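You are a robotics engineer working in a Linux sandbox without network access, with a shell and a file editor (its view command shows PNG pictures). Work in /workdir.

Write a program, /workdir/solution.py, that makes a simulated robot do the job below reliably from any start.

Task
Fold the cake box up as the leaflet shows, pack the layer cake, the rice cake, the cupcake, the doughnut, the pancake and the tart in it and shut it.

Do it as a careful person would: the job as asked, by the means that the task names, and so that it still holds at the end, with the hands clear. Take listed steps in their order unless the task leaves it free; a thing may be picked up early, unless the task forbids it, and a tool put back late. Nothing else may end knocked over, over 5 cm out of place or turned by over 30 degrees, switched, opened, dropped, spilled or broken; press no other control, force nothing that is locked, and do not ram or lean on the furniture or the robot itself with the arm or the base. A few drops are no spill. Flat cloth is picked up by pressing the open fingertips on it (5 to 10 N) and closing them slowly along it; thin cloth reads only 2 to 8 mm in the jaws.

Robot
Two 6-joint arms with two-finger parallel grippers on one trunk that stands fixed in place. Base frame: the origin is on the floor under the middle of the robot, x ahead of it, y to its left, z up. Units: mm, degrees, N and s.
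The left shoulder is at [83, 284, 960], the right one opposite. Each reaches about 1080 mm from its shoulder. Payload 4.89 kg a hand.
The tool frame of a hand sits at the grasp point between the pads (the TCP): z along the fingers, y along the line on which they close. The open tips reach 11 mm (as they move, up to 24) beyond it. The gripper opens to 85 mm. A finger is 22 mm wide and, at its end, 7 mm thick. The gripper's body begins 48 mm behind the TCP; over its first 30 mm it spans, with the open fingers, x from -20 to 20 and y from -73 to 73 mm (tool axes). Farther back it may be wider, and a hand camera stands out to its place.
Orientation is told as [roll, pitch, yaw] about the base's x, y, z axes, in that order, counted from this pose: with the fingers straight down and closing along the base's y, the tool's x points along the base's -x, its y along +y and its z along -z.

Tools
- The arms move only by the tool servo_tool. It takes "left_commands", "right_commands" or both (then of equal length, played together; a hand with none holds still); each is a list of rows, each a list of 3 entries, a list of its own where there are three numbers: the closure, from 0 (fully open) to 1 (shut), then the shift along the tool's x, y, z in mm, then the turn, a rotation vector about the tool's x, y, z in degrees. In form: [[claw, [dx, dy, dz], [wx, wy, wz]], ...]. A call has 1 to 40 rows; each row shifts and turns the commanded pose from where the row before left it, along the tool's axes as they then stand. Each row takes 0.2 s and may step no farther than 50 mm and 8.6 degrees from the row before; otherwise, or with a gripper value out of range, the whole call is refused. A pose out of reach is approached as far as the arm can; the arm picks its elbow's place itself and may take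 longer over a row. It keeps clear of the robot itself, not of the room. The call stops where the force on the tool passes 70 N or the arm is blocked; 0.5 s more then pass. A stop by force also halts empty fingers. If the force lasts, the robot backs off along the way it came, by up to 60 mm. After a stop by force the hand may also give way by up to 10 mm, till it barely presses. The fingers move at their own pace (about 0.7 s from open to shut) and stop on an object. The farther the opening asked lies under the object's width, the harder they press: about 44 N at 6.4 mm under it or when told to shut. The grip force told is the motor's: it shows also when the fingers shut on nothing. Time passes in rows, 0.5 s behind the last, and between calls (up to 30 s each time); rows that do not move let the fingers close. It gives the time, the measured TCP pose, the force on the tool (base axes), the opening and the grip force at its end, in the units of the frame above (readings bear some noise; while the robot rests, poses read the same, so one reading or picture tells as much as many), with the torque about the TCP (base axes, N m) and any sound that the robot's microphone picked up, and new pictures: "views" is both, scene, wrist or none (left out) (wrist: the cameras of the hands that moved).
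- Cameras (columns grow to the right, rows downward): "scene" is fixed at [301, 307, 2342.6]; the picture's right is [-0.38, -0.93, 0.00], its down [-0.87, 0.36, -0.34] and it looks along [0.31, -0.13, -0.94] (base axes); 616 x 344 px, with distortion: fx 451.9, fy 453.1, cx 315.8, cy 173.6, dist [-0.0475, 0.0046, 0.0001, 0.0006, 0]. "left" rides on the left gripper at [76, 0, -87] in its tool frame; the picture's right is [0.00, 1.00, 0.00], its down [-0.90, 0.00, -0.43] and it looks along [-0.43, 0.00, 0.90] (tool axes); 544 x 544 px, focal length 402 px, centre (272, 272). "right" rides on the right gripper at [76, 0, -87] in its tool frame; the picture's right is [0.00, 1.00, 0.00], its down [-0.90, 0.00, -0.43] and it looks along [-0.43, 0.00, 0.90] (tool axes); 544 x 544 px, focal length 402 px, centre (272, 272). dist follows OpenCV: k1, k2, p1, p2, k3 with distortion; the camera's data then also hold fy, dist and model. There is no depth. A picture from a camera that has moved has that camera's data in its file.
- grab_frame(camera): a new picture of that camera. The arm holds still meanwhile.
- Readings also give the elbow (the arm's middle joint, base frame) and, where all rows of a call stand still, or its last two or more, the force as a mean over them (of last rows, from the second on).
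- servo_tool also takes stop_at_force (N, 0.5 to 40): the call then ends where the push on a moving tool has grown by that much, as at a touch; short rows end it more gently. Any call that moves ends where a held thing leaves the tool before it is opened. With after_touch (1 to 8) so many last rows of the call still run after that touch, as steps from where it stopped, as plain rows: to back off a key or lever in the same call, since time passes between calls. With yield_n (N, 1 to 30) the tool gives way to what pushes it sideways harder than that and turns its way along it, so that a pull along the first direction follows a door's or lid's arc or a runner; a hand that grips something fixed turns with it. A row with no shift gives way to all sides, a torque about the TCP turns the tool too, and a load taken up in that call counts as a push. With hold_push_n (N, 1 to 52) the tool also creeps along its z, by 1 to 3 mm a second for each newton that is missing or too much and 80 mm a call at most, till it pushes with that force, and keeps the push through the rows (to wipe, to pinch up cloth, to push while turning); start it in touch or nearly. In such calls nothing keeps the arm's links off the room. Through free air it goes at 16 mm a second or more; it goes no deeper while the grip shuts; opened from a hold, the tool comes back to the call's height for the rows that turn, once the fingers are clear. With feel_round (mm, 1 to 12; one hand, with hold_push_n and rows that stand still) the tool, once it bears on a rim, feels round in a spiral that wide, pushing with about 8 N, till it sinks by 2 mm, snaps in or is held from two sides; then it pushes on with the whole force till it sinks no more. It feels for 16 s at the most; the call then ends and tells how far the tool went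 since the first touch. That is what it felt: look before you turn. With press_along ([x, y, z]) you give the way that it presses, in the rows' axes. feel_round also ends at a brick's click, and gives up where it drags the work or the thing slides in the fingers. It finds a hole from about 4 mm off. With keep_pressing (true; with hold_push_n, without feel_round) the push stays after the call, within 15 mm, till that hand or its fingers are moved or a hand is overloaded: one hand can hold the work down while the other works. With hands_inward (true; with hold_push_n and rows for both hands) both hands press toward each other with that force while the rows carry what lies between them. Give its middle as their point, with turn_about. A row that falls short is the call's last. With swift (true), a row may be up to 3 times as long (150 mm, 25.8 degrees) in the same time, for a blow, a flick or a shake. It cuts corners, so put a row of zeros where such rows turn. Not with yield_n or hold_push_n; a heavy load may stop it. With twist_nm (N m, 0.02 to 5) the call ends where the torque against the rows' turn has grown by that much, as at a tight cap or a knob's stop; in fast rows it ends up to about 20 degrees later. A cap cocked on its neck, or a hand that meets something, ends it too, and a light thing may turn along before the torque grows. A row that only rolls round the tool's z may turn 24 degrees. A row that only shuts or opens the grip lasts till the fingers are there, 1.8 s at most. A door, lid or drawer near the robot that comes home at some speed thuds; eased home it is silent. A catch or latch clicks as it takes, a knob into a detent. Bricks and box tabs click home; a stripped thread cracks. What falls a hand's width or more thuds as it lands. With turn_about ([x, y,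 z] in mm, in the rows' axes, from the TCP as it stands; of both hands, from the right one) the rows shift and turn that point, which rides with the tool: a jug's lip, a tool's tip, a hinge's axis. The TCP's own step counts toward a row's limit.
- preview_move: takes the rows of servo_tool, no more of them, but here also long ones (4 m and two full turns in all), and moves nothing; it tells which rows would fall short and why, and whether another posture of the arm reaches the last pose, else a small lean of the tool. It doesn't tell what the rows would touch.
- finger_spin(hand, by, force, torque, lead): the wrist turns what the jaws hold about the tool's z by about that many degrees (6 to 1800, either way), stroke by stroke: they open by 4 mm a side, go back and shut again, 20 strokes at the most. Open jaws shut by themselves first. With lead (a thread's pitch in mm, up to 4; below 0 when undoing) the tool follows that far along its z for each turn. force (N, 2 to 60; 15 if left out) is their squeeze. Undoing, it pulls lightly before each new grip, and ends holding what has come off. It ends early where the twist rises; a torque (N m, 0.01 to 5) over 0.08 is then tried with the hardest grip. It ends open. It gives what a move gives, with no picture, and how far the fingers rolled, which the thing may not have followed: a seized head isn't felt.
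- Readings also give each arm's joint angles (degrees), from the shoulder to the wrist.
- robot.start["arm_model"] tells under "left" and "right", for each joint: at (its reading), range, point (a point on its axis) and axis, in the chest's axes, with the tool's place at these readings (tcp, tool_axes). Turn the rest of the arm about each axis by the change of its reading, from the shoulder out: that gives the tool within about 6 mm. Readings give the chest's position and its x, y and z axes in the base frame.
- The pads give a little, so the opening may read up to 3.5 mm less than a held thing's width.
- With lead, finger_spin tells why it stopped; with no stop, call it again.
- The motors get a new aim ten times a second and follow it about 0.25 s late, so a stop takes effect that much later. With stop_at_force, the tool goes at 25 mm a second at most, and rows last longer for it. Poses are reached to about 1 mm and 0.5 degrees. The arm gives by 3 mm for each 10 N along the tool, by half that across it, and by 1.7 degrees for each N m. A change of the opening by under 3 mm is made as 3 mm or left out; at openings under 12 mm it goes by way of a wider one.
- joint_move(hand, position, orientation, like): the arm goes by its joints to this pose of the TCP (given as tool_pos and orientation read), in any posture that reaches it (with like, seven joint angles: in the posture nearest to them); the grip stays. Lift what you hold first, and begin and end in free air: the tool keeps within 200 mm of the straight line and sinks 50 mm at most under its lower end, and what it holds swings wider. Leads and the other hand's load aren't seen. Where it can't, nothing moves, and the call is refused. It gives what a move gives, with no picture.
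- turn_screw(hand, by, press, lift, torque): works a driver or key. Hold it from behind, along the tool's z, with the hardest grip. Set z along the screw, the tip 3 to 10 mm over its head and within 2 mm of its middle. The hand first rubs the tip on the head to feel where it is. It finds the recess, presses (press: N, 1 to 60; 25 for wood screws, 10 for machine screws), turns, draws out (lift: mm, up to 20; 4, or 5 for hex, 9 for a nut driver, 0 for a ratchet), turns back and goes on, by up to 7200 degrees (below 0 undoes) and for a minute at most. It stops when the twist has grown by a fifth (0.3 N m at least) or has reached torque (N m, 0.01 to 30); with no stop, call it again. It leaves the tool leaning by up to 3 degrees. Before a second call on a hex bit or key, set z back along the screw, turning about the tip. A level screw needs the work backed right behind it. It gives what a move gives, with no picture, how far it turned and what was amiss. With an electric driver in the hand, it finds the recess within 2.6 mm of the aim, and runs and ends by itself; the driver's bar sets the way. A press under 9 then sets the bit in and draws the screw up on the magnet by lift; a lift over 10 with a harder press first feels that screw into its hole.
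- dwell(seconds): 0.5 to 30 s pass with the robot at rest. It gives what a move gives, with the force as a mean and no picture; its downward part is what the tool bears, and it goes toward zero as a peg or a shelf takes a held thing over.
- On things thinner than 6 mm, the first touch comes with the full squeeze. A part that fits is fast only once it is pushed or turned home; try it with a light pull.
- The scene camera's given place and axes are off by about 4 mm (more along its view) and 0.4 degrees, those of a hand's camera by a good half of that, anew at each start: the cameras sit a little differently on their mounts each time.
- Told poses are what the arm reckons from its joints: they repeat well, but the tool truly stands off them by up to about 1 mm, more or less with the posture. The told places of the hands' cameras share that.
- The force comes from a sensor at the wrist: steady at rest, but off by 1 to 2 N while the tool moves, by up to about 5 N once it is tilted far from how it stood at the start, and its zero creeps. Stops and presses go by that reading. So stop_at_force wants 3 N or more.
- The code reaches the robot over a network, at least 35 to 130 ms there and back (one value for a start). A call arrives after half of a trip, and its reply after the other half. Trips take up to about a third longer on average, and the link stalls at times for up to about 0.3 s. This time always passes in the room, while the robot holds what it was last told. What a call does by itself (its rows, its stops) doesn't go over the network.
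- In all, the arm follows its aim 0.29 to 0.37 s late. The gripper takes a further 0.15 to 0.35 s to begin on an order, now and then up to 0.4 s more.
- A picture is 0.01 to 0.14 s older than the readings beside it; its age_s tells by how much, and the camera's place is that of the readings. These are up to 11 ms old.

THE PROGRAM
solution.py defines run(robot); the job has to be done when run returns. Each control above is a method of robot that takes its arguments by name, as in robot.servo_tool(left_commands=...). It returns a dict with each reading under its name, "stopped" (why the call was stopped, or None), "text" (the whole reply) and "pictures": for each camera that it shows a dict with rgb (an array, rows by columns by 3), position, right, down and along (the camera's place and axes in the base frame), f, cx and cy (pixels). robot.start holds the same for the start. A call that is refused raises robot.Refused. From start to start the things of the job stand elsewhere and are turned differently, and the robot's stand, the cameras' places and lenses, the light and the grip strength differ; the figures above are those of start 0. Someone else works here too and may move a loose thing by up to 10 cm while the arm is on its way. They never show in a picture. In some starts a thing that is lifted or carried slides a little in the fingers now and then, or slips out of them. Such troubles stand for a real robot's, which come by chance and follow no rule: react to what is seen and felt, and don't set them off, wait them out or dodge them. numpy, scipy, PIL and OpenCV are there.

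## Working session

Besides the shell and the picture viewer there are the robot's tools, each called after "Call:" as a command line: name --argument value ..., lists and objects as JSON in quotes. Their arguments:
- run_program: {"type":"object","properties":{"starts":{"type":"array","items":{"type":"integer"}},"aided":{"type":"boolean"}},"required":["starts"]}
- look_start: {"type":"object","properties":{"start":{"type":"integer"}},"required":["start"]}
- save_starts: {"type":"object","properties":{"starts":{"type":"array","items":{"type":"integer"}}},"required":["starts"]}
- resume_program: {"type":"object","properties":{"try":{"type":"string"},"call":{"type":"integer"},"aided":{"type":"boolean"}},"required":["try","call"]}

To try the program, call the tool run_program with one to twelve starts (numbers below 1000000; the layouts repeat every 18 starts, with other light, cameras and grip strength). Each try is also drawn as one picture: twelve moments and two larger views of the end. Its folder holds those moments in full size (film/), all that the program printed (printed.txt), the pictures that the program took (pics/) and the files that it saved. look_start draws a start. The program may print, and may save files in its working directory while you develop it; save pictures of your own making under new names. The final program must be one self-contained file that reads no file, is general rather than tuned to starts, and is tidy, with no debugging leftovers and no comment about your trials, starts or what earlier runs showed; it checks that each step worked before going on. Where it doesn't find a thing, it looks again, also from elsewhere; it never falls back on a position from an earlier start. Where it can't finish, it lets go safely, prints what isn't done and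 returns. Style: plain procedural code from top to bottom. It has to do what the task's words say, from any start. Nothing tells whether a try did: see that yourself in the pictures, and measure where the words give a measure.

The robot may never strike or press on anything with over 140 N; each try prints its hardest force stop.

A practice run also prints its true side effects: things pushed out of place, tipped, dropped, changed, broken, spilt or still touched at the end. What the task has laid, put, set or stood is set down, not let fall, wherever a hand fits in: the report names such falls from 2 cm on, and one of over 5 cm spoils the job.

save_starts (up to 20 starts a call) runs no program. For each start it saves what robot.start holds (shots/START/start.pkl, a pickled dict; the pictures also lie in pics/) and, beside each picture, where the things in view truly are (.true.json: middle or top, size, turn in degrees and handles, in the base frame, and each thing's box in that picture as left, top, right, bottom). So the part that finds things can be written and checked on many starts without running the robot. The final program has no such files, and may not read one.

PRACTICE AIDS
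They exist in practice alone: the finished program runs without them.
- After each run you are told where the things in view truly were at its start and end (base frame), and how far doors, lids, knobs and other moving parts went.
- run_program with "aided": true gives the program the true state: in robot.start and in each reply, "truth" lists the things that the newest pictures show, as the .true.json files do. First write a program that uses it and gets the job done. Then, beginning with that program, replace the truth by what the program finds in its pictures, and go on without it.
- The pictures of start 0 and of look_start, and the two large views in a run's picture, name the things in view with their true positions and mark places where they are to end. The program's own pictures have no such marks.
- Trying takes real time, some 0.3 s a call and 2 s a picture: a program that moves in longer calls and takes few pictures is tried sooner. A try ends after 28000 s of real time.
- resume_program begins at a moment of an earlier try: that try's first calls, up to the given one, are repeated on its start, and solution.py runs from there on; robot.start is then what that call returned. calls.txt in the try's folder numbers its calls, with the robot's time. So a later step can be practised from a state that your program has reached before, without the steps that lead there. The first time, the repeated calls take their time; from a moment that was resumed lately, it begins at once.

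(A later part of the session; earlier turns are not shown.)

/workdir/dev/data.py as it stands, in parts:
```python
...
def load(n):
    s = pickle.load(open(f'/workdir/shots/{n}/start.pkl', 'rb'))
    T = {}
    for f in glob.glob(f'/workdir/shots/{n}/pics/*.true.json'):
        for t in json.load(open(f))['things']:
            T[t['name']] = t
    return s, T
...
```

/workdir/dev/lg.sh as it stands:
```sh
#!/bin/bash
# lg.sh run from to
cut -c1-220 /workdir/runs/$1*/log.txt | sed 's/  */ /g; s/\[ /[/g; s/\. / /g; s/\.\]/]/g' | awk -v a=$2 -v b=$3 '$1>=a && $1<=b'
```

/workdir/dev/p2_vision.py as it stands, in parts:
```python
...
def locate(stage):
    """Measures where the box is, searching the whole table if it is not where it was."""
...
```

```bash
cd /workdir && for r in 049_start8 049_start2 049_start6 046_start1 046_start0; do echo $r; grep -n "raise_fron\|reach_unde" runs/$r/log.txt | head -8 | cut -d: -f2- | sed 's/  */ /g; s/\[ /[/g; s/\. / /g; s/\.\]/]/g' | cut -c1-200; done
```

```text
049_start8
101 225.8 raise_fron/reach_unde [749 -67 -2] F[-63.7 -233.7 16.5][0.1 1 2.7] g0.0/14.5 L[0.4 30.5 7.6][-5 0.3 39.5] g32.0/5.8 lbe=86 ls=86 rbe=88 rfe=88 rs=88
102 227.7 reach_unde/touch [749 -67 -2] F[-64 -233.5 -12.2][0.4 0.6 2.6] g0.0/14.3 L[0.4 30.5 7.6][-5 1.6 40.3] g32.0/6.0 lbe=86 ls=86 rbe=88 rfe=88 rs=88
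103 230.8 raise_fron/reach_unde [752 -61 -3] F[-64.6 -185.3 -3.6][-2.8 -24 3.6] g0.0/14.0 L[0.6 30.8 7 ][-3.8 12.9 38.3] g33.2/8.1 fw=4 lbe=85 ls=86 rbe=88 rs=88
104 236.1 lock_front/raise_fron [752 -61 -3] F[-0.8 -82 85.7][-0 -1.7 2.1] g0.0/14.4 L[0.6 30.8 7 ][-3.5 9.8 37.6] g33.2/8.5 fw=87 iw=6 lbe=85 rbe=88 rfe=89 rs=88 wt=7
105 242.0 lock_front/raise_fron [752 -62 -3] F[-0 -38.7 37.8][0.2 1.3 5.3] g0.0/14.6 L[0.7 30.7 7 ][-3.4 9.4 37.7] g33.2/7.5 fw=90 iw=13 lbe=85 lfe=93 rbe=88 rfe=91 wt=98
106 245.5 raise_fron/wait [752 -62 -3] F[-0.2 -38.4 37.6][0.3 1 5.1] g0.0/14.7 L[0.7 30.7 6.8][-3 8.5 37.9] g33.2/8.0 fw=90 iw=13 lbe=85 lfe=91 rbe=88 rfe=90 wt=98
107 249.4 lock_front/raise_fron [752 -62 -3] F[-0.3 -126.6 79.6][0 -0.1 0.3] g0.0/14.3 L[0.8 30.7 6.8][-2.7 8 38.8] g33.2/7.4 fw=42 lbe=85 ls=86 rbe=88 rs=88 wt=53
178 433.7 raise_lid/reach_unde [753 -70 -2] F[1.1 -23.8 7.6][-5.5 -0 39.7] g31.6/6.3 L[-83.3 332.4 17.1][0.1 0.5 0.4] g0.0/20.2 fw=89 iw=89 lfe=90 ls=89 lf=48 rfe=90 rs=90 wt=90
049_start2
101 222.6 raise_fron/reach_unde [699 -114 0] F[-69.5 -232.4 16.4][-1.1 0.9 -0.9] g0.0/15.7 L[0.6 28.8 7.7][-3.1 -0.4 40 ] g32.4/6.2 lbe=88 ls=87 rbe=87 rfe=87 rs=88
102 224.5 reach_unde/touch [700 -114 0] F[-69.5 -232.2 -13 ][-1.8 1 -0.7] g0.0/15.2 L[0.6 28.8 7.7][-2.8 -0.4 40.1] g32.4/5.5 lbe=88 ls=87 rbe=87 rfe=87 rs=88
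103 228.5 raise_fron/reach_unde [702 -108 -1] F[-70.7 -185.5 -4.4][-6.5 -24.8 0.6] g0.0/14.7 L[0.8 29.2 7.4][-2.1 12.1 39.9] g33.1/8.4 fw=4 lbe=87 ls=87 rbe=87 rs=88
104 233.8 lock_front/raise_fron [703 -108 -1] F[-1.1 -81.5 85.2][-0.1 -1.1 -0.2] g0.0/15.5 L[0.9 29.1 7.4][-1.4 9 39.1] g33.1/8.6 fw=88 iw=6 lbe=87 rbe=87 rfe=89 rs=88 wt=7
105 239.7 lock_front/raise_fron [703 -109 -1] F[-0.1 -38.5 37 ][-1.6 1.5 5.3] g0.0/15.1 L[0.9 29.1 7.4][-0.9 8 39 ] g33.1/8.1 fw=90 iw=14 lbe=87 lfe=93 rbe=87 rfe=90 wt=98
106 243.2 raise_fron/wait [703 -109 -1] F[-0.2 -38.6 36.9][-1.5 1 5.3] g0.0/14.7 L[0.9 29.1 7.3][-1 7.2 38.9] g33.1/7.8 fw=90 iw=14 lbe=87 lfe=91 rbe=87 rfe=90 wt=98
107 247.1 lock_front/raise_fron [703 -109 -1] F[-0.8 -126.2 79.4][-0.3 0.9 0.8] g0.0/15.1 L[0.9 29 7.3][-1 6.8 39.3] g32.8/7.4 fw=42 lbe=87 ls=87 rbe=87 rs=88 wt=54
179 432.4 raise_lid/reach_unde [704 -115 -1] F[1.4 -24.2 7.6][-5.6 0.7 40.4] g32.4/6.1 L[-78.6 332.6 17.5][2.2 -2.7 -1.4] g0.0/19.7 fw=89 iw=87 lfe=90 ls=90 lf=48 rfe=90 rs=90 wt=92
049_start6
101 226.1 raise_fron/reach_unde [648 -61 0] F[-68.7 -232.7 17.3][-1 0.4 1 ] g0.0/16.0 L[0.4 30 7.1][-4.5 2.3 39.2] g33.6/6.7 lbe=88 ls=87 rbe=88 rfe=88 rs=89
102 228.1 reach_unde/touch [648 -61 0] F[-68.6 -232.7 -11.9][-0.8 0.4 0.3] g0.0/15.6 L[0.4 30 7.1][-3.9 2.8 39.1] g33.6/6.8 lbe=88 ls=87 rbe=88 rfe=88 rs=89
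103 231.2 raise_fron/reach_unde [650 -55 -1] F[-70 -185.1 -3.7][-5.8 -25.8 1.5] g0.0/15.8 L[0.6 30.3 6 ][-2.9 14.5 38.3] g36.0/9.8 fw=4 lbe=88 ls=87 rbe=88 rs=89
104 236.6 lock_front/raise_fron [651 -56 -1] F[-0.6 -82.9 86.1][0.1 -1.2 0.5] g0.0/15.7 L[0.6 30.2 6.3][-3.3 11.5 38.2] g35.7/9.3 fw=87 iw=6 lbe=88 rbe=88 rfe=89 rs=89 wt=7
105 242.5 lock_front/raise_fron [651 -57 -1] F[0.6 -39.4 37.4][0.9 1.1 5.2] g0.0/16.4 L[0.7 30.2 6.4][-2.8 10.5 38.3] g35.7/9.1 fw=90 iw=14 lbe=88 lfe=92 rbe=88 rfe=90 wt=98
106 246.1 raise_fron/wait [651 -57 -1] F[0.5 -39.5 37.3][1.1 0.5 5.5] g0.0/16.0 L[0.7 30.2 6.4][-2.6 10 38.2] g35.3/8.8 fw=90 iw=14 lbe=88 lfe=90 rbe=88 rfe=90 wt=98
107 250.1 lock_front/raise_fron [651 -57 -1] F[-0.1 -126.1 79.7][0.1 0.7 -0.3] g0.0/16.0 L[0.7 30.2 6.4][-2.7 8.8 38.3] g35.3/7.9 fw=46 lbe=87 ls=87 rbe=88 rs=89 wt=54
179 438.7 raise_lid/reach_unde [652 -65 0] F[2 -23.7 7.3][-3.4 1.6 38.7] g33.2/5.7 L[-71.4 332.7 17.4][0.6 1.6 1.1] g0.0/16.3 fw=89 iw=85 lfe=90 ls=90 lf=49 rfe=90 rs=90 wt=94
046_start1
101 224.1 raise_fron/reach_unde [648 -63 0] F[-68.4 -233.2 16.6][-2.7 -2.8 0.1] g0/21.1 L[0.1 29.5 7.7][-4.2 2.2 40.9] g32/5.6 lbe=87 ls=88 rbe=87 rfe=87 rs=88
102 226.1 reach_unde/touch [648 -63 0] F[-68.7 -232.6 -11.6][-2.2 -3.4 0.2] g0/20.7 L[0.1 29.5 7.7][-3.7 2.2 40.4] g32/5.7 lbe=87 ls=88 rbe=87 rfe=87 rs=88
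103 229.8 raise_fron/reach_unde [650 -57 -1] F[-69.6 -185.8 -3.2][-7.4 -29.5 1.1] g0/20.5 L[0.3 29.9 7.5][-2.7 16.1 38.8] g32/8.5 fw=4 lbe=87 ls=88 rbe=87 rs=88
104 235.1 lock_front/raise_fron [651 -58 -1] F[0.7 -83.1 86 ][-0.3 -3.3 0 ] g0/20.8 L[0.2 29.8 7.3][-1.9 12.9 38.6] g32/7.1 fw=87 iw=6 lbe=87 lfe=89 rbe=87 rs=88 wt=7
105 241.1 lock_front/raise_fron [651 -58 -1] F[1.6 -39.6 37.4][-0.2 2 4.8] g0/20.5 L[0.3 29.8 7.3][-1.7 11.7 38.2] g32/7.1 fw=90 iw=14 lbe=87 lfe=90 rbe=87 rfe=90 wt=98
106 244.7 raise_fron/wait [651 -59 -1] F[1.8 -39.5 37.4][-0.4 1.3 4.9] g0/20.6 L[0.3 29.7 7.5][-1.6 10.9 38.3] g32/7.1 fw=90 iw=14 lbe=87 lfe=90 rbe=87 rfe=90 wt=98
107 248.6 lock_front/raise_fron [651 -59 -1] F[1.4 -126.3 80 ][0.1 0.5 -0.5] g0/20.2 L[0.3 29.7 7.5][-1.8 10.3 38.4] g32/6.8 fw=46 lbe=87 ls=88 rbe=87 rs=88 wt=54
178 431.8 raise_lid/reach_unde [654 -67 -1] F[1.6 -24.6 7.6][-7.1 -0.8 39.2] g32/6.7 L[-76.5 332.4 16.6][-0.4 0.5 0.1] g0/21.8 fw=89 iw=86 lfe=90 ls=90 lf=49 rfe=90 rs=90 wt=94
046_start0
106 239.7 raise_fron/reach_unde [647 -46 -1] F[-65.8 -233.4 16.3][-1.1 -1.5 -1.2] g0/33.4 L[0.5 30.4 7.3][-3.8 -0.2 40.5] g31/6.4 lbe=86 ls=88 rbe=88 rfe=88 rs=88
107 241.6 reach_unde/touch [647 -46 -1] F[-65.6 -233.3 -12.6][-1 -1.6 -0.9] g0/33.1 L[0.5 30.5 7.2][-3 -0 40.2] g31/5.8 lbe=86 ls=88 rbe=88 rfe=88 rs=88
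108 244.7 raise_fron/reach_unde [649 -40 -2] F[-67.2 -186.1 -5.1][-6.4 -29.5 0 ] g0/32.9 L[0.6 30.8 6.9][-1.8 13.5 39.7] g32/7.0 fw=4 lbe=86 ls=88 rbe=88 rs=88
109 250.1 lock_front/raise_fron [649 -41 -2] F[0.9 -83.1 85.3][-0.5 -3 -0.8] g0/33.3 L[0.6 30.7 6.9][-1.6 10.9 39.1] g31/6.8 fw=87 iw=6 lbe=86 rbe=88 rfe=89 rs=88 wt=7
110 256.0 lock_front/raise_fron [649 -41 -2] F[1.2 -39.5 37.4][1.7 2.3 5.1] g0/33.6 L[0.7 30.7 7 ][-1.7 9.8 38.8] g31/6.5 fw=90 iw=14 lbe=86 lfe=92 rbe=88 rfe=90 wt=98
111 259.6 raise_fron/wait [649 -42 -2] F[1.2 -39.5 37.3][1.6 1.4 4.8] g0/33.3 L[0.7 30.7 7 ][-1.5 8.8 38.9] g31/6.3 fw=90 iw=14 lbe=86 lfe=90 rbe=88 rfe=90 wt=98
112 263.5 lock_front/raise_fron [649 -42 -2] F[1.2 -127.3 78.7][0.6 0.6 0.2] g0/33.2 L[0.7 30.6 7 ][-1.8 8.4 39.1] g31/6.6 fw=39 lbe=86 ls=88 rbe=88 rs=88 wt=53
182 444.6 raise_lid/reach_unde [651 -46 -1] F[0.5 -24.9 7.7][-7.1 -0.1 41.3] g31/7.8 L[-76.8 331.8 16.1][0.4 -1 1.5] g0/30.9 fw=89 iw=87 lfe=90 ls=89 lf=48 rfe=90 rs=89 wt=92
```

```bash
cd /workdir && cat runs/049_start2/trace.txt | cut -c1-200 | head -70
```

```text
calibrate #13 [ 0.2 -0.7 -0.2] 0.88 L[-1.1  3.1 -0.8  0.4  0.3 -0. ] R[-2.   1.1 -0.3  0.1  0.2 -0.4]
feel_tabl #17 649.8
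locate #23 flat [ 838.4 -115.7   25.8] err[ 0.4 -0.7 -0.2] 0.88 
locate #31 flat [ 693.5 -114.6    0.2] err[-0.5 -0.6  0.2] 0.92 
locate #34 flat [ 693.5 -114.7    0.3] err[-0.5 -0.7  0.3] 0.91 
hold #38 L shift[ 0.1 -0.7 -0. ] 0.88
pry_up #43 miss[0.4 0.  0. ] low-8.0
bore #47 11.6 rbe=-15 rfe=-15 rs=88
pry_up #52 miss[3.1 0.  0. ] low0.2
bore #56 10.0 lbe=-12 lfe=-12 ls=86 rbe=-15 rs=88
bore #61 1.7 lbe=-12 lfe=85 ls=80 rbe=-15 rs=88
bore #66 1.6 lbe=-12 ls=80 rbe=-15 rfe=88 rs=80
locate #71 walled [ 696.8 -113.2   -0.4] err[-0.2 -0.2 -0.4] 0.89 lfe=85 rbe=-15 rfe=87 rs=80
hold #75 F shift[1.5 0.6 0.3] 0.92
bore #80 0.9 lbe=88 lfe=85 ls=79 rfe=87 rs=80
bore #85 1.1 lfe=85 ls=79 rbe=87 rfe=87 rs=81
locate #90 walled [ 698.1 -113.6   -0.4] err[ 0.1 -0.6 -0.4] 0.90 lfe=85 rbe=87 rfe=87 rs=81
hold #94 L shift[ 0.5 -0.5 -0.1] 0.82
bore #108 4.9 fw=42 lbe=87 ls=87 rbe=87 rs=88 wt=54
pinch_fro #115 9.5 [ 1.2 -2.3 -7.7] fw=90 iw=105 lbe=87 rbe=87 rfe=90 rs=90 wt=75
   ! heard: click, click
press_tab #124 fw=89 iw=87 lfe=90 ls=90 rbe=87 rfe=90 rs=90 wt=92
locate #128 locked [ 702.2 -114.3   -0.6] err[ 0.2 -0.3 -0.6] 0.95 fw=89 iw=87 lfe=90 rbe=87 rfe=90 rs=90 wt=92
hold #132 F shift[0.6 1.  0. ] 0.93
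pry_up #137 miss[-0.7  0.   0. ] low-8.0
bore #141 4.3 lbe=87 rbe=87 rlw=100 rs=90
pry_up #146 miss[2.4 0.  0. ] low0.2
bore #150 3.2 lbe=87 llw=100 ls=90 rbe=87 rlw=100
pry_up #155 miss[ 0.  -0.3  0. ] low0.3
bore #159 3.9 lbe=87 llw=100 ls=90 lf=48 rbe=87 rlw=100
locate #164 tray [ 702.5 -115.    -1. ] err[-0.5 -0.  -0. ] 0.90 fw=89 iw=87 lfe=90 lf=48 rfe=90 rlw=100 rs=90 wt=92
hold #168 F shift[ 0.2 -0.  -0.7] 0.80
bore #173 0.9 fw=89 iw=87 lbe=95 lfe=90 ls=90 rfe=90 rs=90 wt=92
bore #178 0.8 fw=89 iw=87 lfe=90 ls=90 rbe=97 rfe=90 rs=90 wt=92
bore #186 1.5 fw=89 iw=87 lfe=90 ls=90 rbe=97 rfe=90 rs=90 wt=92
locate #191 tray [ 705.9 -123.2    0.1] err[-1.1 16.8  0.1] 0.58 
locate #197 tray [ 755.1 -123.     0.1] err[-0.9 16.   0.1] 0.66 
locate #203 tray [ 755.2 -123.2    0. ] err[-0.8 15.8  0. ] 0.67 
  seen layer [ 810.8 -427.    33. ] err[0.8 1. ] yaw-1 0.96
  holding sq0.6 seen0.62 gap31.7/31.3
pick #212 layer cake F (array([-53., -31.,  15.]), np.float64(22.1)) gap31.7 sq0.0
  holding sq1.3 seen0.00 gap31.7/31.3
locate #223 tray [ 755.  -123.5    0. ] err[-1.  15.5  0. ] 0.70 
  seen layer [ 702.  -153.6    0. ] err[2.  0.4] yaw0 0.94
pack_cake #223 layer cake true(array([-2. ,  0.6, 18. ]), 0, 0.0)
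  seen rice  [740.8 424.   18. ] err[-5.2 -3. ] yaw-2 0.63
  seen rice  [737.8 421.  105. ] err[-8.2 -6. ] yaw85 0.58
  holding sq0.1 seen0.00 gap49.7/50.0
pick #232 rice cake L None gap49.7 sq0.0
locate #237 tray [ 755.2 -123.6   -0. ] err[-0.8 15.4 -0. ] 0.68 
  seen rice  None 0.55
  seen rice  [742.8 425.   21. ] err[-3.2 -2. ] yaw1 0.70
  seen rice  [742.8 425.   21. ] err[-3.2 -2. ] yaw1 0.59
  holding sq0.9 seen0.00 gap31.7/31.3
pick #252 rice cake L (array([-53.,  35.,  15.]), np.float64(22.0)) gap31.7 sq0.0
  holding sq0.1 seen0.00 gap31.1/31.3
locate #259 tray [ 755.2 -123.5    0.1] err[-0.8 15.5  0.1] 0.71 
  seen rice  None 0.55
withdraw #276 lf=48 rlw=100
```

```bash
cd /workdir && cat dev/exp_grip.py; for r in 050_start2 050_start6; do echo $r; cat runs/$r/printed.txt | cut -c1-260; done; echo; sed -n '/^locate #19/,$p' runs/049_start6/trace.txt | cut -c1-160
```

```text
def resumed(robot):
    state['robot'] = robot
    take_stock(robot.start)
    state['box'] = np.zeros(3)
    for y in (380, 520):
        survey(y, 660)
    out = open('grip.txt', 'w')
    k = 0
    for name in CAKES:
        for squash, pre in ((2.7, 2), (2.7, 0.5), (3.6, 0.2)):
            t = TR[name]; c = np.array(t['centre'], float); hand = 'L' if c[1] > 0 else 'F'
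            across = CAKES[name][1]
            frame = np.array([c[0], c[1] + 1.5, (t['yaw'] + 92) % 180 - 90]); axes = leaning(hand, 0, 0, 0)
            above = lambda z, opening=across + 16, y=0: at(np.array([0, y, z]), axes, opening, frame)
            if not in_reach(hand, above(85)): break
            move({hand: [above(170)] * 2}); look(hand)
            h = 10 + CAKES[name][3]
            move({hand: [above(60), above(h)]}, step=15)
            n0 = state['calls']
            move({hand: [above(h, across + pre)] * 5}); r0 = (gap[hand], squeeze[hand])
            move({hand: [above(h, across - squash)] * 5}); stops = state['calls'] - n0 - 2
            series = ['%.1f/%.1f' % (gap[hand], squeeze[hand])]
            move({hand: [above(h + 22, asked[hand])]}, step=12); series.append('%.1f' % squeeze[hand])
            for i in range(8):
                wait(0.5); series.append('%.1f' % squeeze[hand])
            look(hand); z0 = TR[name]['centre'][2]
            n0 = state['calls']
            for i in range(3):
                move({hand: [above(h + 22, asked[hand], y) for y in (0,)] + [at(np.array([x, 0, h + 22]), axes, asked[hand], frame) for x in (-30, -60, -30, 0, -30, -60, -30, 0)]}, step=30); series.append('m%.1f' % squeeze[hand])
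            stops2 = state['calls'] - n0 - 3
            look(hand); z1 = TR[name]['centre'][2]
            move({hand: [above(h + z0 - z1, asked[hand])]}, step=4)
            move({hand: [here(hand, opening=across + 10)] * 5})
            move({hand: [above(60, across + 10), above(170)]}, step=20)
            print(name[:5], squash, pre, 'pre%.1f/%.1f' % r0, 'stops', stops, stops2, *series, 'z', z0 - c[2], z1 - c[2], file=out, flush=True)
        look(hand)
050_start2
050_start6

locate #191 tray [655.3 -88.6   0.8] err[-0.7  0.4 -0.2] 0.68 
locate #197 tray [706.2 -84.6   1.7] err[-0.8  0.4  0.7] 0.96 
locate #203 tray [706.3 -84.4   1.7] err[-0.7  0.6  0.7] 0.81 
  seen layer [ 711. -411.   84.] err[0. 3.] yaw-1 0.95
  holding sq2.2 seen0.76 gap31.5/31.3
pick #212 layer cake F (array([-53., -31.,  15.]), np.float64(21.7)) gap31.5 sq0.0
  holding sq1.1 seen0.73 gap31.5/31.3
locate #223 tray [706.2 -84.5   1.7] err[-0.8  0.5  0.7] 0.87 
  seen layer [ 654.1 -115.1    3. ] err[2.1 1.9] yaw1 0.96
pack_cake #223 layer cake true(array([-2.1,  0.1, 18. ]), 0, -2.0)
  seen rice  [751. 373. 153.] err[-1. -1.] yaw1 0.72
  holding sq0.8 seen0.08 gap31.5/31.3
pick #233 rice cake L (array([-53.,  35.,  15.]), np.float64(21.4)) gap31.5 sq0.0
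  holding sq1.4 seen0.00 gap31.5/31.3
locate #244 tray [706.3 -84.6   1.7] err[-0.7  0.4  0.7] 0.91 
  seen rice  [653.2 -52.3   3. ] err[ 0.2 -1.3] yaw1 0.95
pack_cake #244 rice cake true(array([ 0.8,  0.2, 18. ]), 0, 178.0)
  seen cupca [ 798. -406.    0.] err[2. 1.] yaw83 0.92
  holding sq0.4 seen0.01 gap39.9/39.3
pick #253 cupcake F None gap39.9 sq0.0
locate #258 tray [706.2 -84.4   1.7] err[-0.8  0.6  0.7] 0.86 
  seen cupca None 0.55
  seen cupca [ 791. -390.    0.] err[2. 1.] yaw80 0.92
  holding sq0.9 seen0.03 gap39.9/39.3
pick #267 cupcake F (array([ -4., -27.,  15.]), np.float64(21.7)) gap39.9 sq0.0
  holding sq1.2 seen0.35 gap39.9/39.3
locate #278 tray [706.2 -84.5   1.7] err[-0.8  0.5  0.7] 0.84 
  seen cupca [ 702.  -110.6    0. ] err[1.  0.4] yaw80 0.92
pack_cake #278 cupcake true(array([-2. ,  0.6, 20. ]), 0, -100.0)
  seen dough [777. 454.   0.] err[-2. -1.] yaw16 0.94
  holding sq1.6 seen0.06 gap44.4/43.8
pick #287 doughnut L (array([ 0. , 36.8,  9. ]), np.float64(15.7)) gap44.4 sq0.0
  holding sq1.1 seen0.37 gap44.4/43.8
locate #298 tray [706.1 -84.7   1.7] err[-0.9  0.3  0.7] 0.92 
  seen dough [706.1 -46.    0. ] err[-1.9  1. ] yaw18 0.87
pack_cake #298 doughnut true(array([ 3. ,  0.9, 13. ]), 0, -162.0)
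  seen panca [ 881. -397.   81.] err[0. 4.] yaw-1 0.93
  holding sq1.2 seen0.19 gap27.6/27.3
pick #307 pancake F (array([ 49., -33.,   9.]), np.float64(15.5)) gap27.6 sq0.0
  holding sq0.6 seen0.00 gap27.6/27.3
   ! heard: thud
locate #314 tray [706.4 -84.6   1.7] err[-0.6  0.4  0.7] 0.89 
  seen panca [749.3 -78.2   6. ] err[-0.7 -0.2] yaw1 0.86
  seen panca [749.3 -76.2   6. ] err[-0.7  1.8] yaw1 0.86
  holding sq1.3 seen0.00 gap27.6/27.3
pick #323 pancake F (array([ 49., -33.,   9.]), np.float64(9.0)) gap27.6 sq0.0
  holding sq0.3 seen0.00 gap27.6/27.3
   ! heard: thud
locate #330 tray [706.1 -84.7   1.7] err[-0.9  0.3  0.7] 0.93 
  seen panca [ 784.  -112.2   84. ] err[33.  31.8] yaw82 0.69
  seen panca None 0.55
pick #333 pancake F None gap45.5 sq0.0
locate #338 tray [706.2 -84.6   1.7] err[-0.8  0.4  0.7] 0.95 
  seen panca None 0.55
  seen panca None 0.55
pick #356 pancake F None gap45.5 sq0.0
locate #361 tray [706.2 -84.5   1.7] err[-0.8  0.5  0.7] 0.92 
  seen panca None 0.55
  seen panca None 0.55
pick #379 pancake F None gap45.5 sq0.0
locate #384 tray [706.5 -84.5   1.7] err[-0.5  0.5  0.7] 0.78 
  seen panca None 0.55
withdraw #401 lf=49 rlw=98
```

```bash
cd /workdir && cat dev/lay.py; python3 dev/lay.py
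```

```text
import json,pickle,numpy as np,cv2
ims=[]
for i in range(18):
    T={t['name']:t for t in json.load(open(f'shots/{i}/pics/000_scene.true.json'))['things']}
    for c in ['left','right']:
        for t in json.load(open(f'shots/{i}/pics/000_{c}.true.json'))['things']: T.setdefault(t['name'],t)
    p=pickle.load(open(f'shots/{i}/start.pkl','rb'))['pictures']['scene']
    s=1 if abs(T['cake box']['yaw'])<90 else -1
    xs=np.arange(1200,480,-3.);ys=np.arange(800,-800,-3.)
    Y,X=np.meshgrid(ys,xs)
    d=np.stack([X,Y*s,0*X+740],-1)-p['position'];z=d@p['along'];a=d@p['right']/z;b=d@p['down']/z
    r2=a*a+b*b;k=p.get('dist',np.zeros(5));g=1+k[0]*r2+k[1]*r2*r2
    im=cv2.remap(p['rgb'],(a*g*p['f']+p['cx']-.5).astype('f4'),(b*g*p.get('fy',p['f'])+p['cy']-.5).astype('f4'),cv2.INTER_LINEAR)
    cv2.line(im,(0,200),(533,200),(0,255,0),1);cv2.putText(im,str(i),(5,20),0,0.7,(255,255,0),2)
    ims.append(im)
    o=[]
    for m,e in (('cupcake','layer cake'),('doughnut','tart')):
        c=np.array(T[m]['centre'][:2]);u=np.array(T[e]['centre'][:2])-c;u/=np.linalg.norm(u);v=np.array([-u[1],u[0]])
        P=np.array([c+u*a+v*b for a in np.linspace(-135,135,28) for b in (-50,50)]);P[:,1]*=s
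        Q=P[P[:,0]<700+150]
        o.append((round(P[np.abs(P[:,1]).argmin(),1]),round(Q[np.abs(Q[:,1]).argmin(),1]) if len(Q) else None))
    o.sort()
    print(i,s,T['cake box']['centre'][0],T['cake box']['centre'][1]*s,(s*T['cake box']['yaw']+90)%180-90,o)
cv2.imwrite('/tmp/a.png',np.vstack([np.hstack(ims[i:i+3]) for i in range(0,18,3)])[...,::-1])
0 1 842.0 8.0 17.0 [(-182, -225), (421, 421)]
1 -1 784.0 -136.0 11.0 [(-343, -366), (240, 262)]
2 -1 838.0 -115.0 26.0 [(-357, -357), (211, 211)]
3 -1 738.0 48.0 4.0 [(-241, -279), (361, 413)]
4 -1 738.0 -53.0 9.0 [(-356, -356), (296, 296)]
5 1 788.0 -121.0 10.0 [(-382, -382), (213, 244)]
6 -1 767.0 -5.0 -19.0 [(-346, -353), (311, 311)]
7 -1 763.0 -57.0 -21.0 [(-271, -271), (317, 392)]
8 -1 846.0 -41.0 24.0 [(-293, -293), (280, 284)]
9 -1 801.0 -7.0 22.0 [(-338, -338), (289, 297)]
10 1 794.0 93.0 23.0 [(-228, -228), (387, 463)]
11 1 819.0 -74.0 5.0 [(-340, -340), (226, 264)]
12 -1 768.0 -37.0 -1.0 [(-280, -280), (432, 432)]
13 -1 810.0 118.0 5.0 [(-225, -225), (472, 556)]
14 -1 818.0 -131.0 10.0 [(-348, -348), (229, 301)]
15 -1 772.0 -45.0 -19.0 [(-386, -386), (264, 264)]
16 1 822.0 -41.0 7.0 [(-253, -411), (348, 379)]
17 -1 831.0 -92.0 4.0 [(-386, -386), (314, 320)]
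```

```bash
cd /workdir && cat runs/050_start2/grip.txt; echo; cat runs/050_start6/grip.txt; echo; dev/lg.sh 049_start6 300 316 | cut -c1-150; dev/lg.sh 049_start2 246 256 | cut -c1-150
```

```text
layer 2.7 2 pre36.4/0.0 stops 0 0 32.0/1.3 1.8 1.0 0.8 0.8 0.8 1.4 1.0 1.1 0.7 m1.4 m1.5 m1.0 z 23.0 23.0
layer 2.7 0.5 pre34.7/0.0 stops 1 0 31.7/1.0 0.7 1.3 1.0 0.9 1.2 1.1 1.1 1.2 1.1 m0.9 m0.8 m1.1 z 23.0 24.0
layer 3.6 0.2 pre34.4/0.0 stops 1 0 31.1/0.8 0.5 0.7 0.9 0.8 0.9 0.5 0.7 1.0 0.6 m0.2 m0.8 m1.0 z 22.0 22.0
rice  2.7 2 pre36.4/0.2 stops 0 0 31.7/0.8 1.0 1.1 0.9 1.3 0.4 0.9 0.6 1.3 0.6 m1.4 m0.8 m0.9 z 22.0 22.0
rice  2.7 0.5 pre34.7/0.0 stops 1 0 31.7/0.9 1.2 1.0 0.7 1.0 1.3 0.9 0.7 1.0 1.3 m1.3 m0.4 m0.8 z 22.0 19.0
rice  3.6 0.2 pre34.4/0.0 stops 0 0 30.8/0.7 0.7 1.0 0.9 0.9 0.5 1.0 1.4 0.7 0.8 m1.4 m0.7 m1.2 z 22.0 22.0
cupca 2.7 2 pre43.9/0.0 stops 0 0 40.0/1.1 1.4 1.6 1.0 0.9 0.6 1.2 1.9 0.9 0.9 m0.9 m0.8 m0.9 z 22.0 24.0
cupca 2.7 0.5 pre42.8/0.3 stops 0 0 39.6/1.9 1.7 1.6 1.3 1.4 1.8 1.2 1.6 1.3 0.9 m1.7 m1.6 m1.8 z 22.0 22.0
cupca 3.6 0.2 pre42.5/0.1 stops 0 0 38.9/2.8 1.3 1.2 1.7 2.1 2.1 1.8 2.1 1.7 1.6 m2.2 m1.7 m1.8 z 23.0 23.0
dough 2.7 2 pre48.8/0.1 stops 0 0 44.5/1.0 0.9 1.8 1.0 2.0 1.2 1.4 1.2 1.5 0.9 m1.4 m1.2 m1.0 z 22.0 21.0
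dough 2.7 0.5 pre47.2/0.0 stops 0 1 44.5/1.7 2.3 1.5 1.6 1.6 1.6 0.1 0.0 0.1 0.0 m0.0 m0.0 m0.0 z 0.0 0.0
dough 3.6 0.2 pre46.8/0.0 stops 0 0 43.6/1.0 1.1 1.0 0.8 1.0 1.3 1.1 1.2 1.1 1.5 m0.8 m1.4 m1.4 z 22.0 22.0
panca 2.7 2 pre32.4/0.1 stops 0 0 28.1/1.6 1.1 1.1 1.6 1.1 1.3 1.4 0.8 1.2 1.3 m0.6 m1.7 m0.9 z 23.0 22.0
panca 2.7 0.5 pre30.8/0.0 stops 0 0 27.5/1.6 2.0 1.5 1.5 1.2 1.2 1.5 1.4 1.3 1.1 m1.6 m1.5 m1.1 z 22.0 22.0
panca 3.6 0.2 pre30.4/0.0 stops 0 0 27.2/1.9 1.5 1.7 1.8 1.4 1.9 1.5 1.2 1.6 1.6 m2.0 m1.9 m1.2 z 22.0 22.0
tart 2.7 2 pre46.4/0.0 stops 1 0 41.6/1.0 1.3 0.7 0.6 0.6 1.0 1.0 1.2 0.7 0.7 m1.3 m1.0 m1.4 z 22.0 21.0
tart 2.7 0.5 pre44.5/0.1 stops 0 0 41.9/1.1 1.0 0.9 1.1 0.6 0.3 0.9 0.9 0.6 0.7 m0.3 m1.5 m0.6 z 22.0 22.0
tart 3.6 0.2 pre43.9/0.6 stops 0 0 40.9/1.3 1.1 1.2 1.3 0.9 1.6 1.5 1.6 1.0 1.4 m1.3 m1.8 m1.4 z 22.0 22.0

layer 2.7 2 pre36.4/0.0 stops 0 0 31.8/0.6 1.1 1.1 1.3 1.1 0.9 0.9 1.3 0.6 1.4 m0.8 m1.1 m1.0 z 23.0 22.0
layer 2.7 0.5 pre34.6/0.1 stops 0 0 31.5/1.2 1.4 1.4 0.4 1.8 1.4 0.8 1.3 0.8 0.9 m1.4 m1.3 m1.2 z 22.0 21.0
layer 3.6 0.2 pre34.3/0.1 stops 1 0 31.1/1.1 0.9 0.7 1.1 0.8 0.9 1.4 0.9 0.6 0.8 m1.5 m0.6 m0.9 z 23.0 23.0
rice  2.7 2 pre36.4/0.0 stops 0 0 31.8/0.9 0.8 1.2 0.8 1.2 1.2 0.9 1.3 1.5 0.9 m1.0 m1.2 m0.9 z 22.0 22.0
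rice  2.7 0.5 pre34.6/0.0 stops 0 0 31.5/1.6 1.2 1.4 0.9 1.8 1.7 0.9 0.9 1.4 1.2 m1.5 m1.2 m1.1 z 22.0 22.0
rice  3.6 0.2 pre34.3/0.1 stops 0 0 31.1/1.5 1.6 1.3 1.5 1.7 1.5 1.4 1.4 1.2 1.2 m1.0 m1.5 m2.2 z 22.0 23.0
cupca 2.7 2 pre44.1/0.0 stops 0 0 39.9/1.6 0.9 1.5 1.3 1.3 1.3 0.7 1.6 1.8 1.4 m1.5 m1.2 m2.1 z 22.0 22.0
cupca 2.7 0.5 pre42.7/0.0 stops 0 0 39.5/1.5 0.9 0.6 1.3 1.1 0.8 1.2 1.2 1.5 1.5 m1.5 m0.8 m1.2 z 23.0 23.0
cupca 3.6 0.2 pre42.3/0.1 stops 0 0 38.8/1.7 1.6 1.7 1.7 1.6 1.5 1.9 2.0 2.1 1.7 m2.4 m2.1 m1.2 z 23.0 23.0
dough 2.7 2 pre47.9/0.1 stops 1 0 44.8/1.4 1.6 1.9 2.2 1.6 2.0 1.9 1.5 1.6 2.0 m2.1 m1.6 m0.9 z 22.0 20.0
dough 2.7 0.5 pre46.5/0.1 stops 0 0 44.1/0.6 0.9 1.3 1.4 1.4 1.8 1.3 1.0 0.9 1.5 m1.6 m1.3 m1.0 z 21.0 15.0
dough 3.6 0.2 pre46.5/0.0 stops 0 0 43.8/1.5 1.2 1.1 1.3 1.0 0.8 0.9 0.9 1.0 1.3 m1.3 m1.0 m1.0 z 22.0 22.0
panca 2.7 2 pre32.5/0.1 stops 0 0 28.0/0.9 1.3 0.8 0.8 0.6 1.5 0.6 1.4 1.0 1.2 m1.0 m1.5 m0.3 z 22.0 23.0
panca 2.7 0.5 pre30.8/0.0 stops 0 0 27.6/1.5 1.6 1.0 1.2 1.1 1.2 1.5 1.0 0.9 1.4 m1.4 m0.9 m1.1 z 23.0 23.0
panca 3.6 0.2 pre30.4/0.1 stops 1 0 26.9/0.3 0.9 0.6 0.5 0.5 0.7 0.5 0.3 0.4 0.5 m0.1 m0.7 m0.4 z 24.0 24.0
tart 2.7 2 pre46.5/0.1 stops 0 0 44.1/0.0 0.3 0.8 0.2 0.7 0.7 0.4 1.0 0.8 1.0 m0.9 m0.9 m0.5 z 22.0 22.0
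tart 2.7 0.5 pre44.8/0.0 stops 0 0 41.6/0.8 1.0 0.8 1.1 0.7 0.9 0.8 0.3 0.4 1.3 m1.1 m1.1 m1.4 z 22.0 21.0
tart 3.6 0.2 pre44.4/0.1 stops 0 1 41.3/0.6 1.6 0.7 1.1 0.7 2.1 1.0 0.8 1.0 1.2 m0.0 m0.1 m0.1 z 22.0 0.0

300 665.6 pick/travel [707 -85 1] F[164.9 -321.3 84.7][0.4 -0.2 -0.2] g45.8/0.0 L[-15.5 329.7 291.2][0.2 -0.3 0 ] g85.0/0.0 lfe=90 llw=99 lf=49 rlw=98
302 667.1 pack_cake/pick [707 -85 1] F[165.1 -318.2 53.9][0.1 -0.3 -0.3] g45.8/0.0 L[-15.5 329.8 291.1][-0.3 -0.4 -0.1] g85.0/0.1 lfe=90 llw=99 lf=49 
303 671.2 pick/touch [707 -85 1] F[165.5 -318.4 9.5][0 0.1 1.3] g45.8/0.0 L[-15.6 329.8 291.2][-0.1 -0.6 -0.3] g85.0/0.0 fw=89 lfe=90 llw=99 lf=49 rlw
304 672.9 pack_cake/pick [707 -85 1] F[165.6 -317.3 15.2][0.1 -0 -0.2] g31.8/0.1 L[-15.5 329.9 291.2][-0.2 -0.4 0.2] g85.0/0.0 fw=89 lfe=90 llw=99 lf=
305 675.1 pack_cake/pick [707 -85 1] F[165.6 -317.3 15 ][0.3 -0 0 ] g27.6/1.4 L[-15.5 329.9 291.2][-0.2 -0.5 -0.3] g85.0/0.1 fw=89 lfe=90 llw=99 lf=49
306 677.0 pack_cake/pick [707 -85 1] F[165.4 -317.3 85 ][-0.1 -0.1 -0.3] g27.6/1.2 L[-15.6 329.8 291.2][-0.5 -0.9 0.1] g85.0/0.0 lfe=90 llw=99 lf=49 r
308 680.1 set_down/travel [707 -85 1] F[49.1 -32.1 85.5][0.1 -0 -0.3] g27.6/0.6 L[-15.6 330.1 291.2][-1 -0.3 -0.1] g85.0/0.1 fw=89 iw=85 lbe=95 lfe=90
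311 682.6 pack_cake/travel [707 -85 1] F[-15 -129.7 292.7][-0.1 -0.2 0 ] g84.7/0.1 L[-15.6 329.7 291.2][-0.9 -0.4 0 ] g85.0/0.0 fw=89 iw=85 llw=99 lf=
312 684.2 locate/look_over_ [707 -85 1] F[-15.2 -49.1 293 ][0.1 -0.6 0 ] g84.7/0.1 L[-16.1 210.1 291.2][0.4 -0 -1 ] g85.0/0.1 fw=89 iw=85 llw=99 lf=49
315 686.2 pack_cakes/pack_cake [707 -85 1] F[-15.4 -49.4 293.1][-0.1 -0.4 0.3] g84.7/0.1 L[-15.9 330 291 ][-0.1 -0.7 0.3] g85.0/0.0 fw=89 iw=85 llw=99
316 688.6 pick/travel [707 -85 1] F[43 5.1 85 ][-0 -0.4 0 ] g45.8/0.0 L[-15.9 329.8 291 ][0.7 -0.6 0 ] g85.0/0.1 bw=33 fw=89 iw=85 lbe=95 lfe=90 ls=90
246 548.0 pack_cake/pick [756 -139 0] F[-15.3 -330.1 291.3][-0.5 0.6 0.3] g84.8/0.1 L[-13 548.2 54.5][-0.2 -0 0.3] g49.7/0.1 fw=89 iw=87 lfe=90 lf=48 
247 552.1 pick/touch [756 -139 0] F[-15.3 -330.1 291.3][-0.6 0.4 0.2] g84.8/0.0 L[-13.3 548.5 10 ][-0.7 -0.1 1.3] g49.7/0.5 fw=89 iw=87 lfe=90 lf=48 r
248 553.8 pack_cake/pick [756 -139 0] F[-15.3 -330.1 291.3][-0.5 0.4 -0.1] g84.8/0.1 L[-12.2 548.7 21.5][-0.4 -0.3 -0.4] g35.6/0.0 fw=89 iw=87 lfe=90 
249 555.9 pack_cake/pick [756 -139 0] F[-15.2 -330.1 291.3][-0.6 0.4 0.1] g84.8/0.2 L[-12.4 548.3 22.4][-0.7 -0.6 0 ] g31.1/0.1 fw=89 iw=87 lfe=90 lf=
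250 556.8 pack_cake/pick [756 -139 0] F[-15.2 -330.1 291.3][-0.6 0.3 0.2] g84.8/0.2 L[-12.4 548.3 22.4][-0.4 -0.5 -0.4] g31.7/0.9 fw=89 iw=87 lfe=90 l
251 558.6 pack_cake/pick [756 -139 0] F[-15.2 -330 291.3][-0.5 0.2 0.2] g84.8/0.1 L[-12.5 548.4 84.3][-0.4 -0.3 -0.8] g31.7/0.9 fw=89 iw=87 lfe=90 lf=
253 564.0 set_down/travel [756 -139 0] F[-15.3 -330.1 291.3][0.1 -0.2 0.5] g84.4/0.0 L[-52.2 35 84.7][-0.6 0.3 0.3] g31.1/0.1 bw=30 lbe=95 rbe=109 rfe
256 566.6 pack_cake/travel [756 -139 0] F[-15.2 -329.9 291.4][-0.4 -0 0.3] g84.4/0.2 L[-14.8 131 291.2][-0.5 -0 -0.1] g84.8/0.1 bw=30 lbe=95 llw=99 lf
```

```bash
cd /workdir && cat dev/views.py dev/t_cake2.py
cat > /tmp/m1.py <<'E'
import pickle,numpy as np,cv2
ims=[]
for r in ['049_start2','049_start6','049_start8','048_start0']:
    V=pickle.load(open(f'/workdir/runs/{r}/views.pkl','rb'))
    k=[v for v in V if v['by'][-1]=='pick'][:6]
    row=[cv2.resize(v['rgb'],(272,272),interpolation=cv2.INTER_AREA) for v in k]
    row+=[np.zeros((272,272,3),np.uint8)]*(6-len(row))
    ims.append(np.hstack(row))
cv2.imwrite('/tmp/a.png',np.vstack(ims)[...,::-1])
E
python3 /tmp/m1.py
```

```text
import pickle, sys
exec(open('/workdir/dev/p1_head.py').read()+open('/workdir/dev/p2_vision.py').read())
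np.set_printoptions(precision=2,suppress=True,linewidth=200)
def load_views(run):
    V=pickle.load(open(f'/workdir/runs/{run}/views.pkl','rb'))
    for v in V:
        v['raw']=v['rgb']
        w=as_view({'rgb':v['rgb'],'cx':v['centre'][0]+.5,'cy':v['centre'][1]+.5,'position':np.zeros(3),'f':v['f'],'right':X,'down':Y,'along':Z},v['arm'],v['gap'])
        v['rgb'],v['clear']=w['rgb'],w['clear']
    return V
def use(v):
    state['side']=v['side']; state['box']=v['box']; mount.update(v['mount']); table_colour.update(v['table'])
def true_of(v,name):
    t=v['truth'][name]; return np.array([t['centre'][0],t['centre'][1]*v['side'],t['yaw']*v['side']],float)
exec(open('/workdir/dev/t_set.py').read().replace("exec(open('/workdir/dev/views.py').read())",open('/workdir/dev/views.py').read().replace("p2_vision.py').read())","p2_vision.py').read().replace('best = (0.55, None)','best = (0.25, None)'))")))
import sys
D={k:[] for k in CAKES}; tiles={k:[] for k in CAKES}; false=[]
kw=dict(runs=sys.argv[1:],shots=[]) if len(sys.argv)>1 else {}
for v in all_views(**kw):
    use(v)
    close=v['position'][2]<1000
    for name in CAKES:
        if name not in v['truth']: continue
        c=true_of(v,name); foot=v['truth'][name]['foot_top_z'][0]-740
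        cam=v['position']
        r=spot_cake([v],name,np.arange(600,1120,2.),np.arange(-450,450,2.)+cam[1].round(),foot=foot); sc=state['score']
        if r is not None and np.linalg.norm(r[:2]-c[:2])>25 and sc>0.4: false.append('%s %s %s %.2f'%(v['tag'],name[:4],r[:2],sc))
        if visible(v,name):
            ok=r is not None and np.linalg.norm(r[:2]-c[:2])<25
            D[name].append((sc if ok else 0,v['tag'],close))
            g=grid(np.arange(40,-40,-1.)+c[0],np.arange(40,-40,-1.)+c[1],740+foot+PATCHES[name][2])
            tiles[name].append((sc if ok else 0,np.vstack([np.repeat((likeness(v,g,name)*255).astype('u1')[...,None],3,2),colours_at(v,g)[0].astype('u1')])))
for k,v in D.items():
    v.sort(); print(k,len(v),'median %.2f'%(v[len(v)//2][0] if v else 0),' '.join('%s%s=%.2f'%(t,'c'*int(c),s) for s,t,c in v[:7]))
print('false',*false,sep='\n ')
cv2.imwrite('/tmp/a.png',np.vstack([np.hstack(([t for _,t in sorted(v,key=lambda a:a[0])]*20)[:14]) for v in tiles.values() if v])[...,::-1])
```

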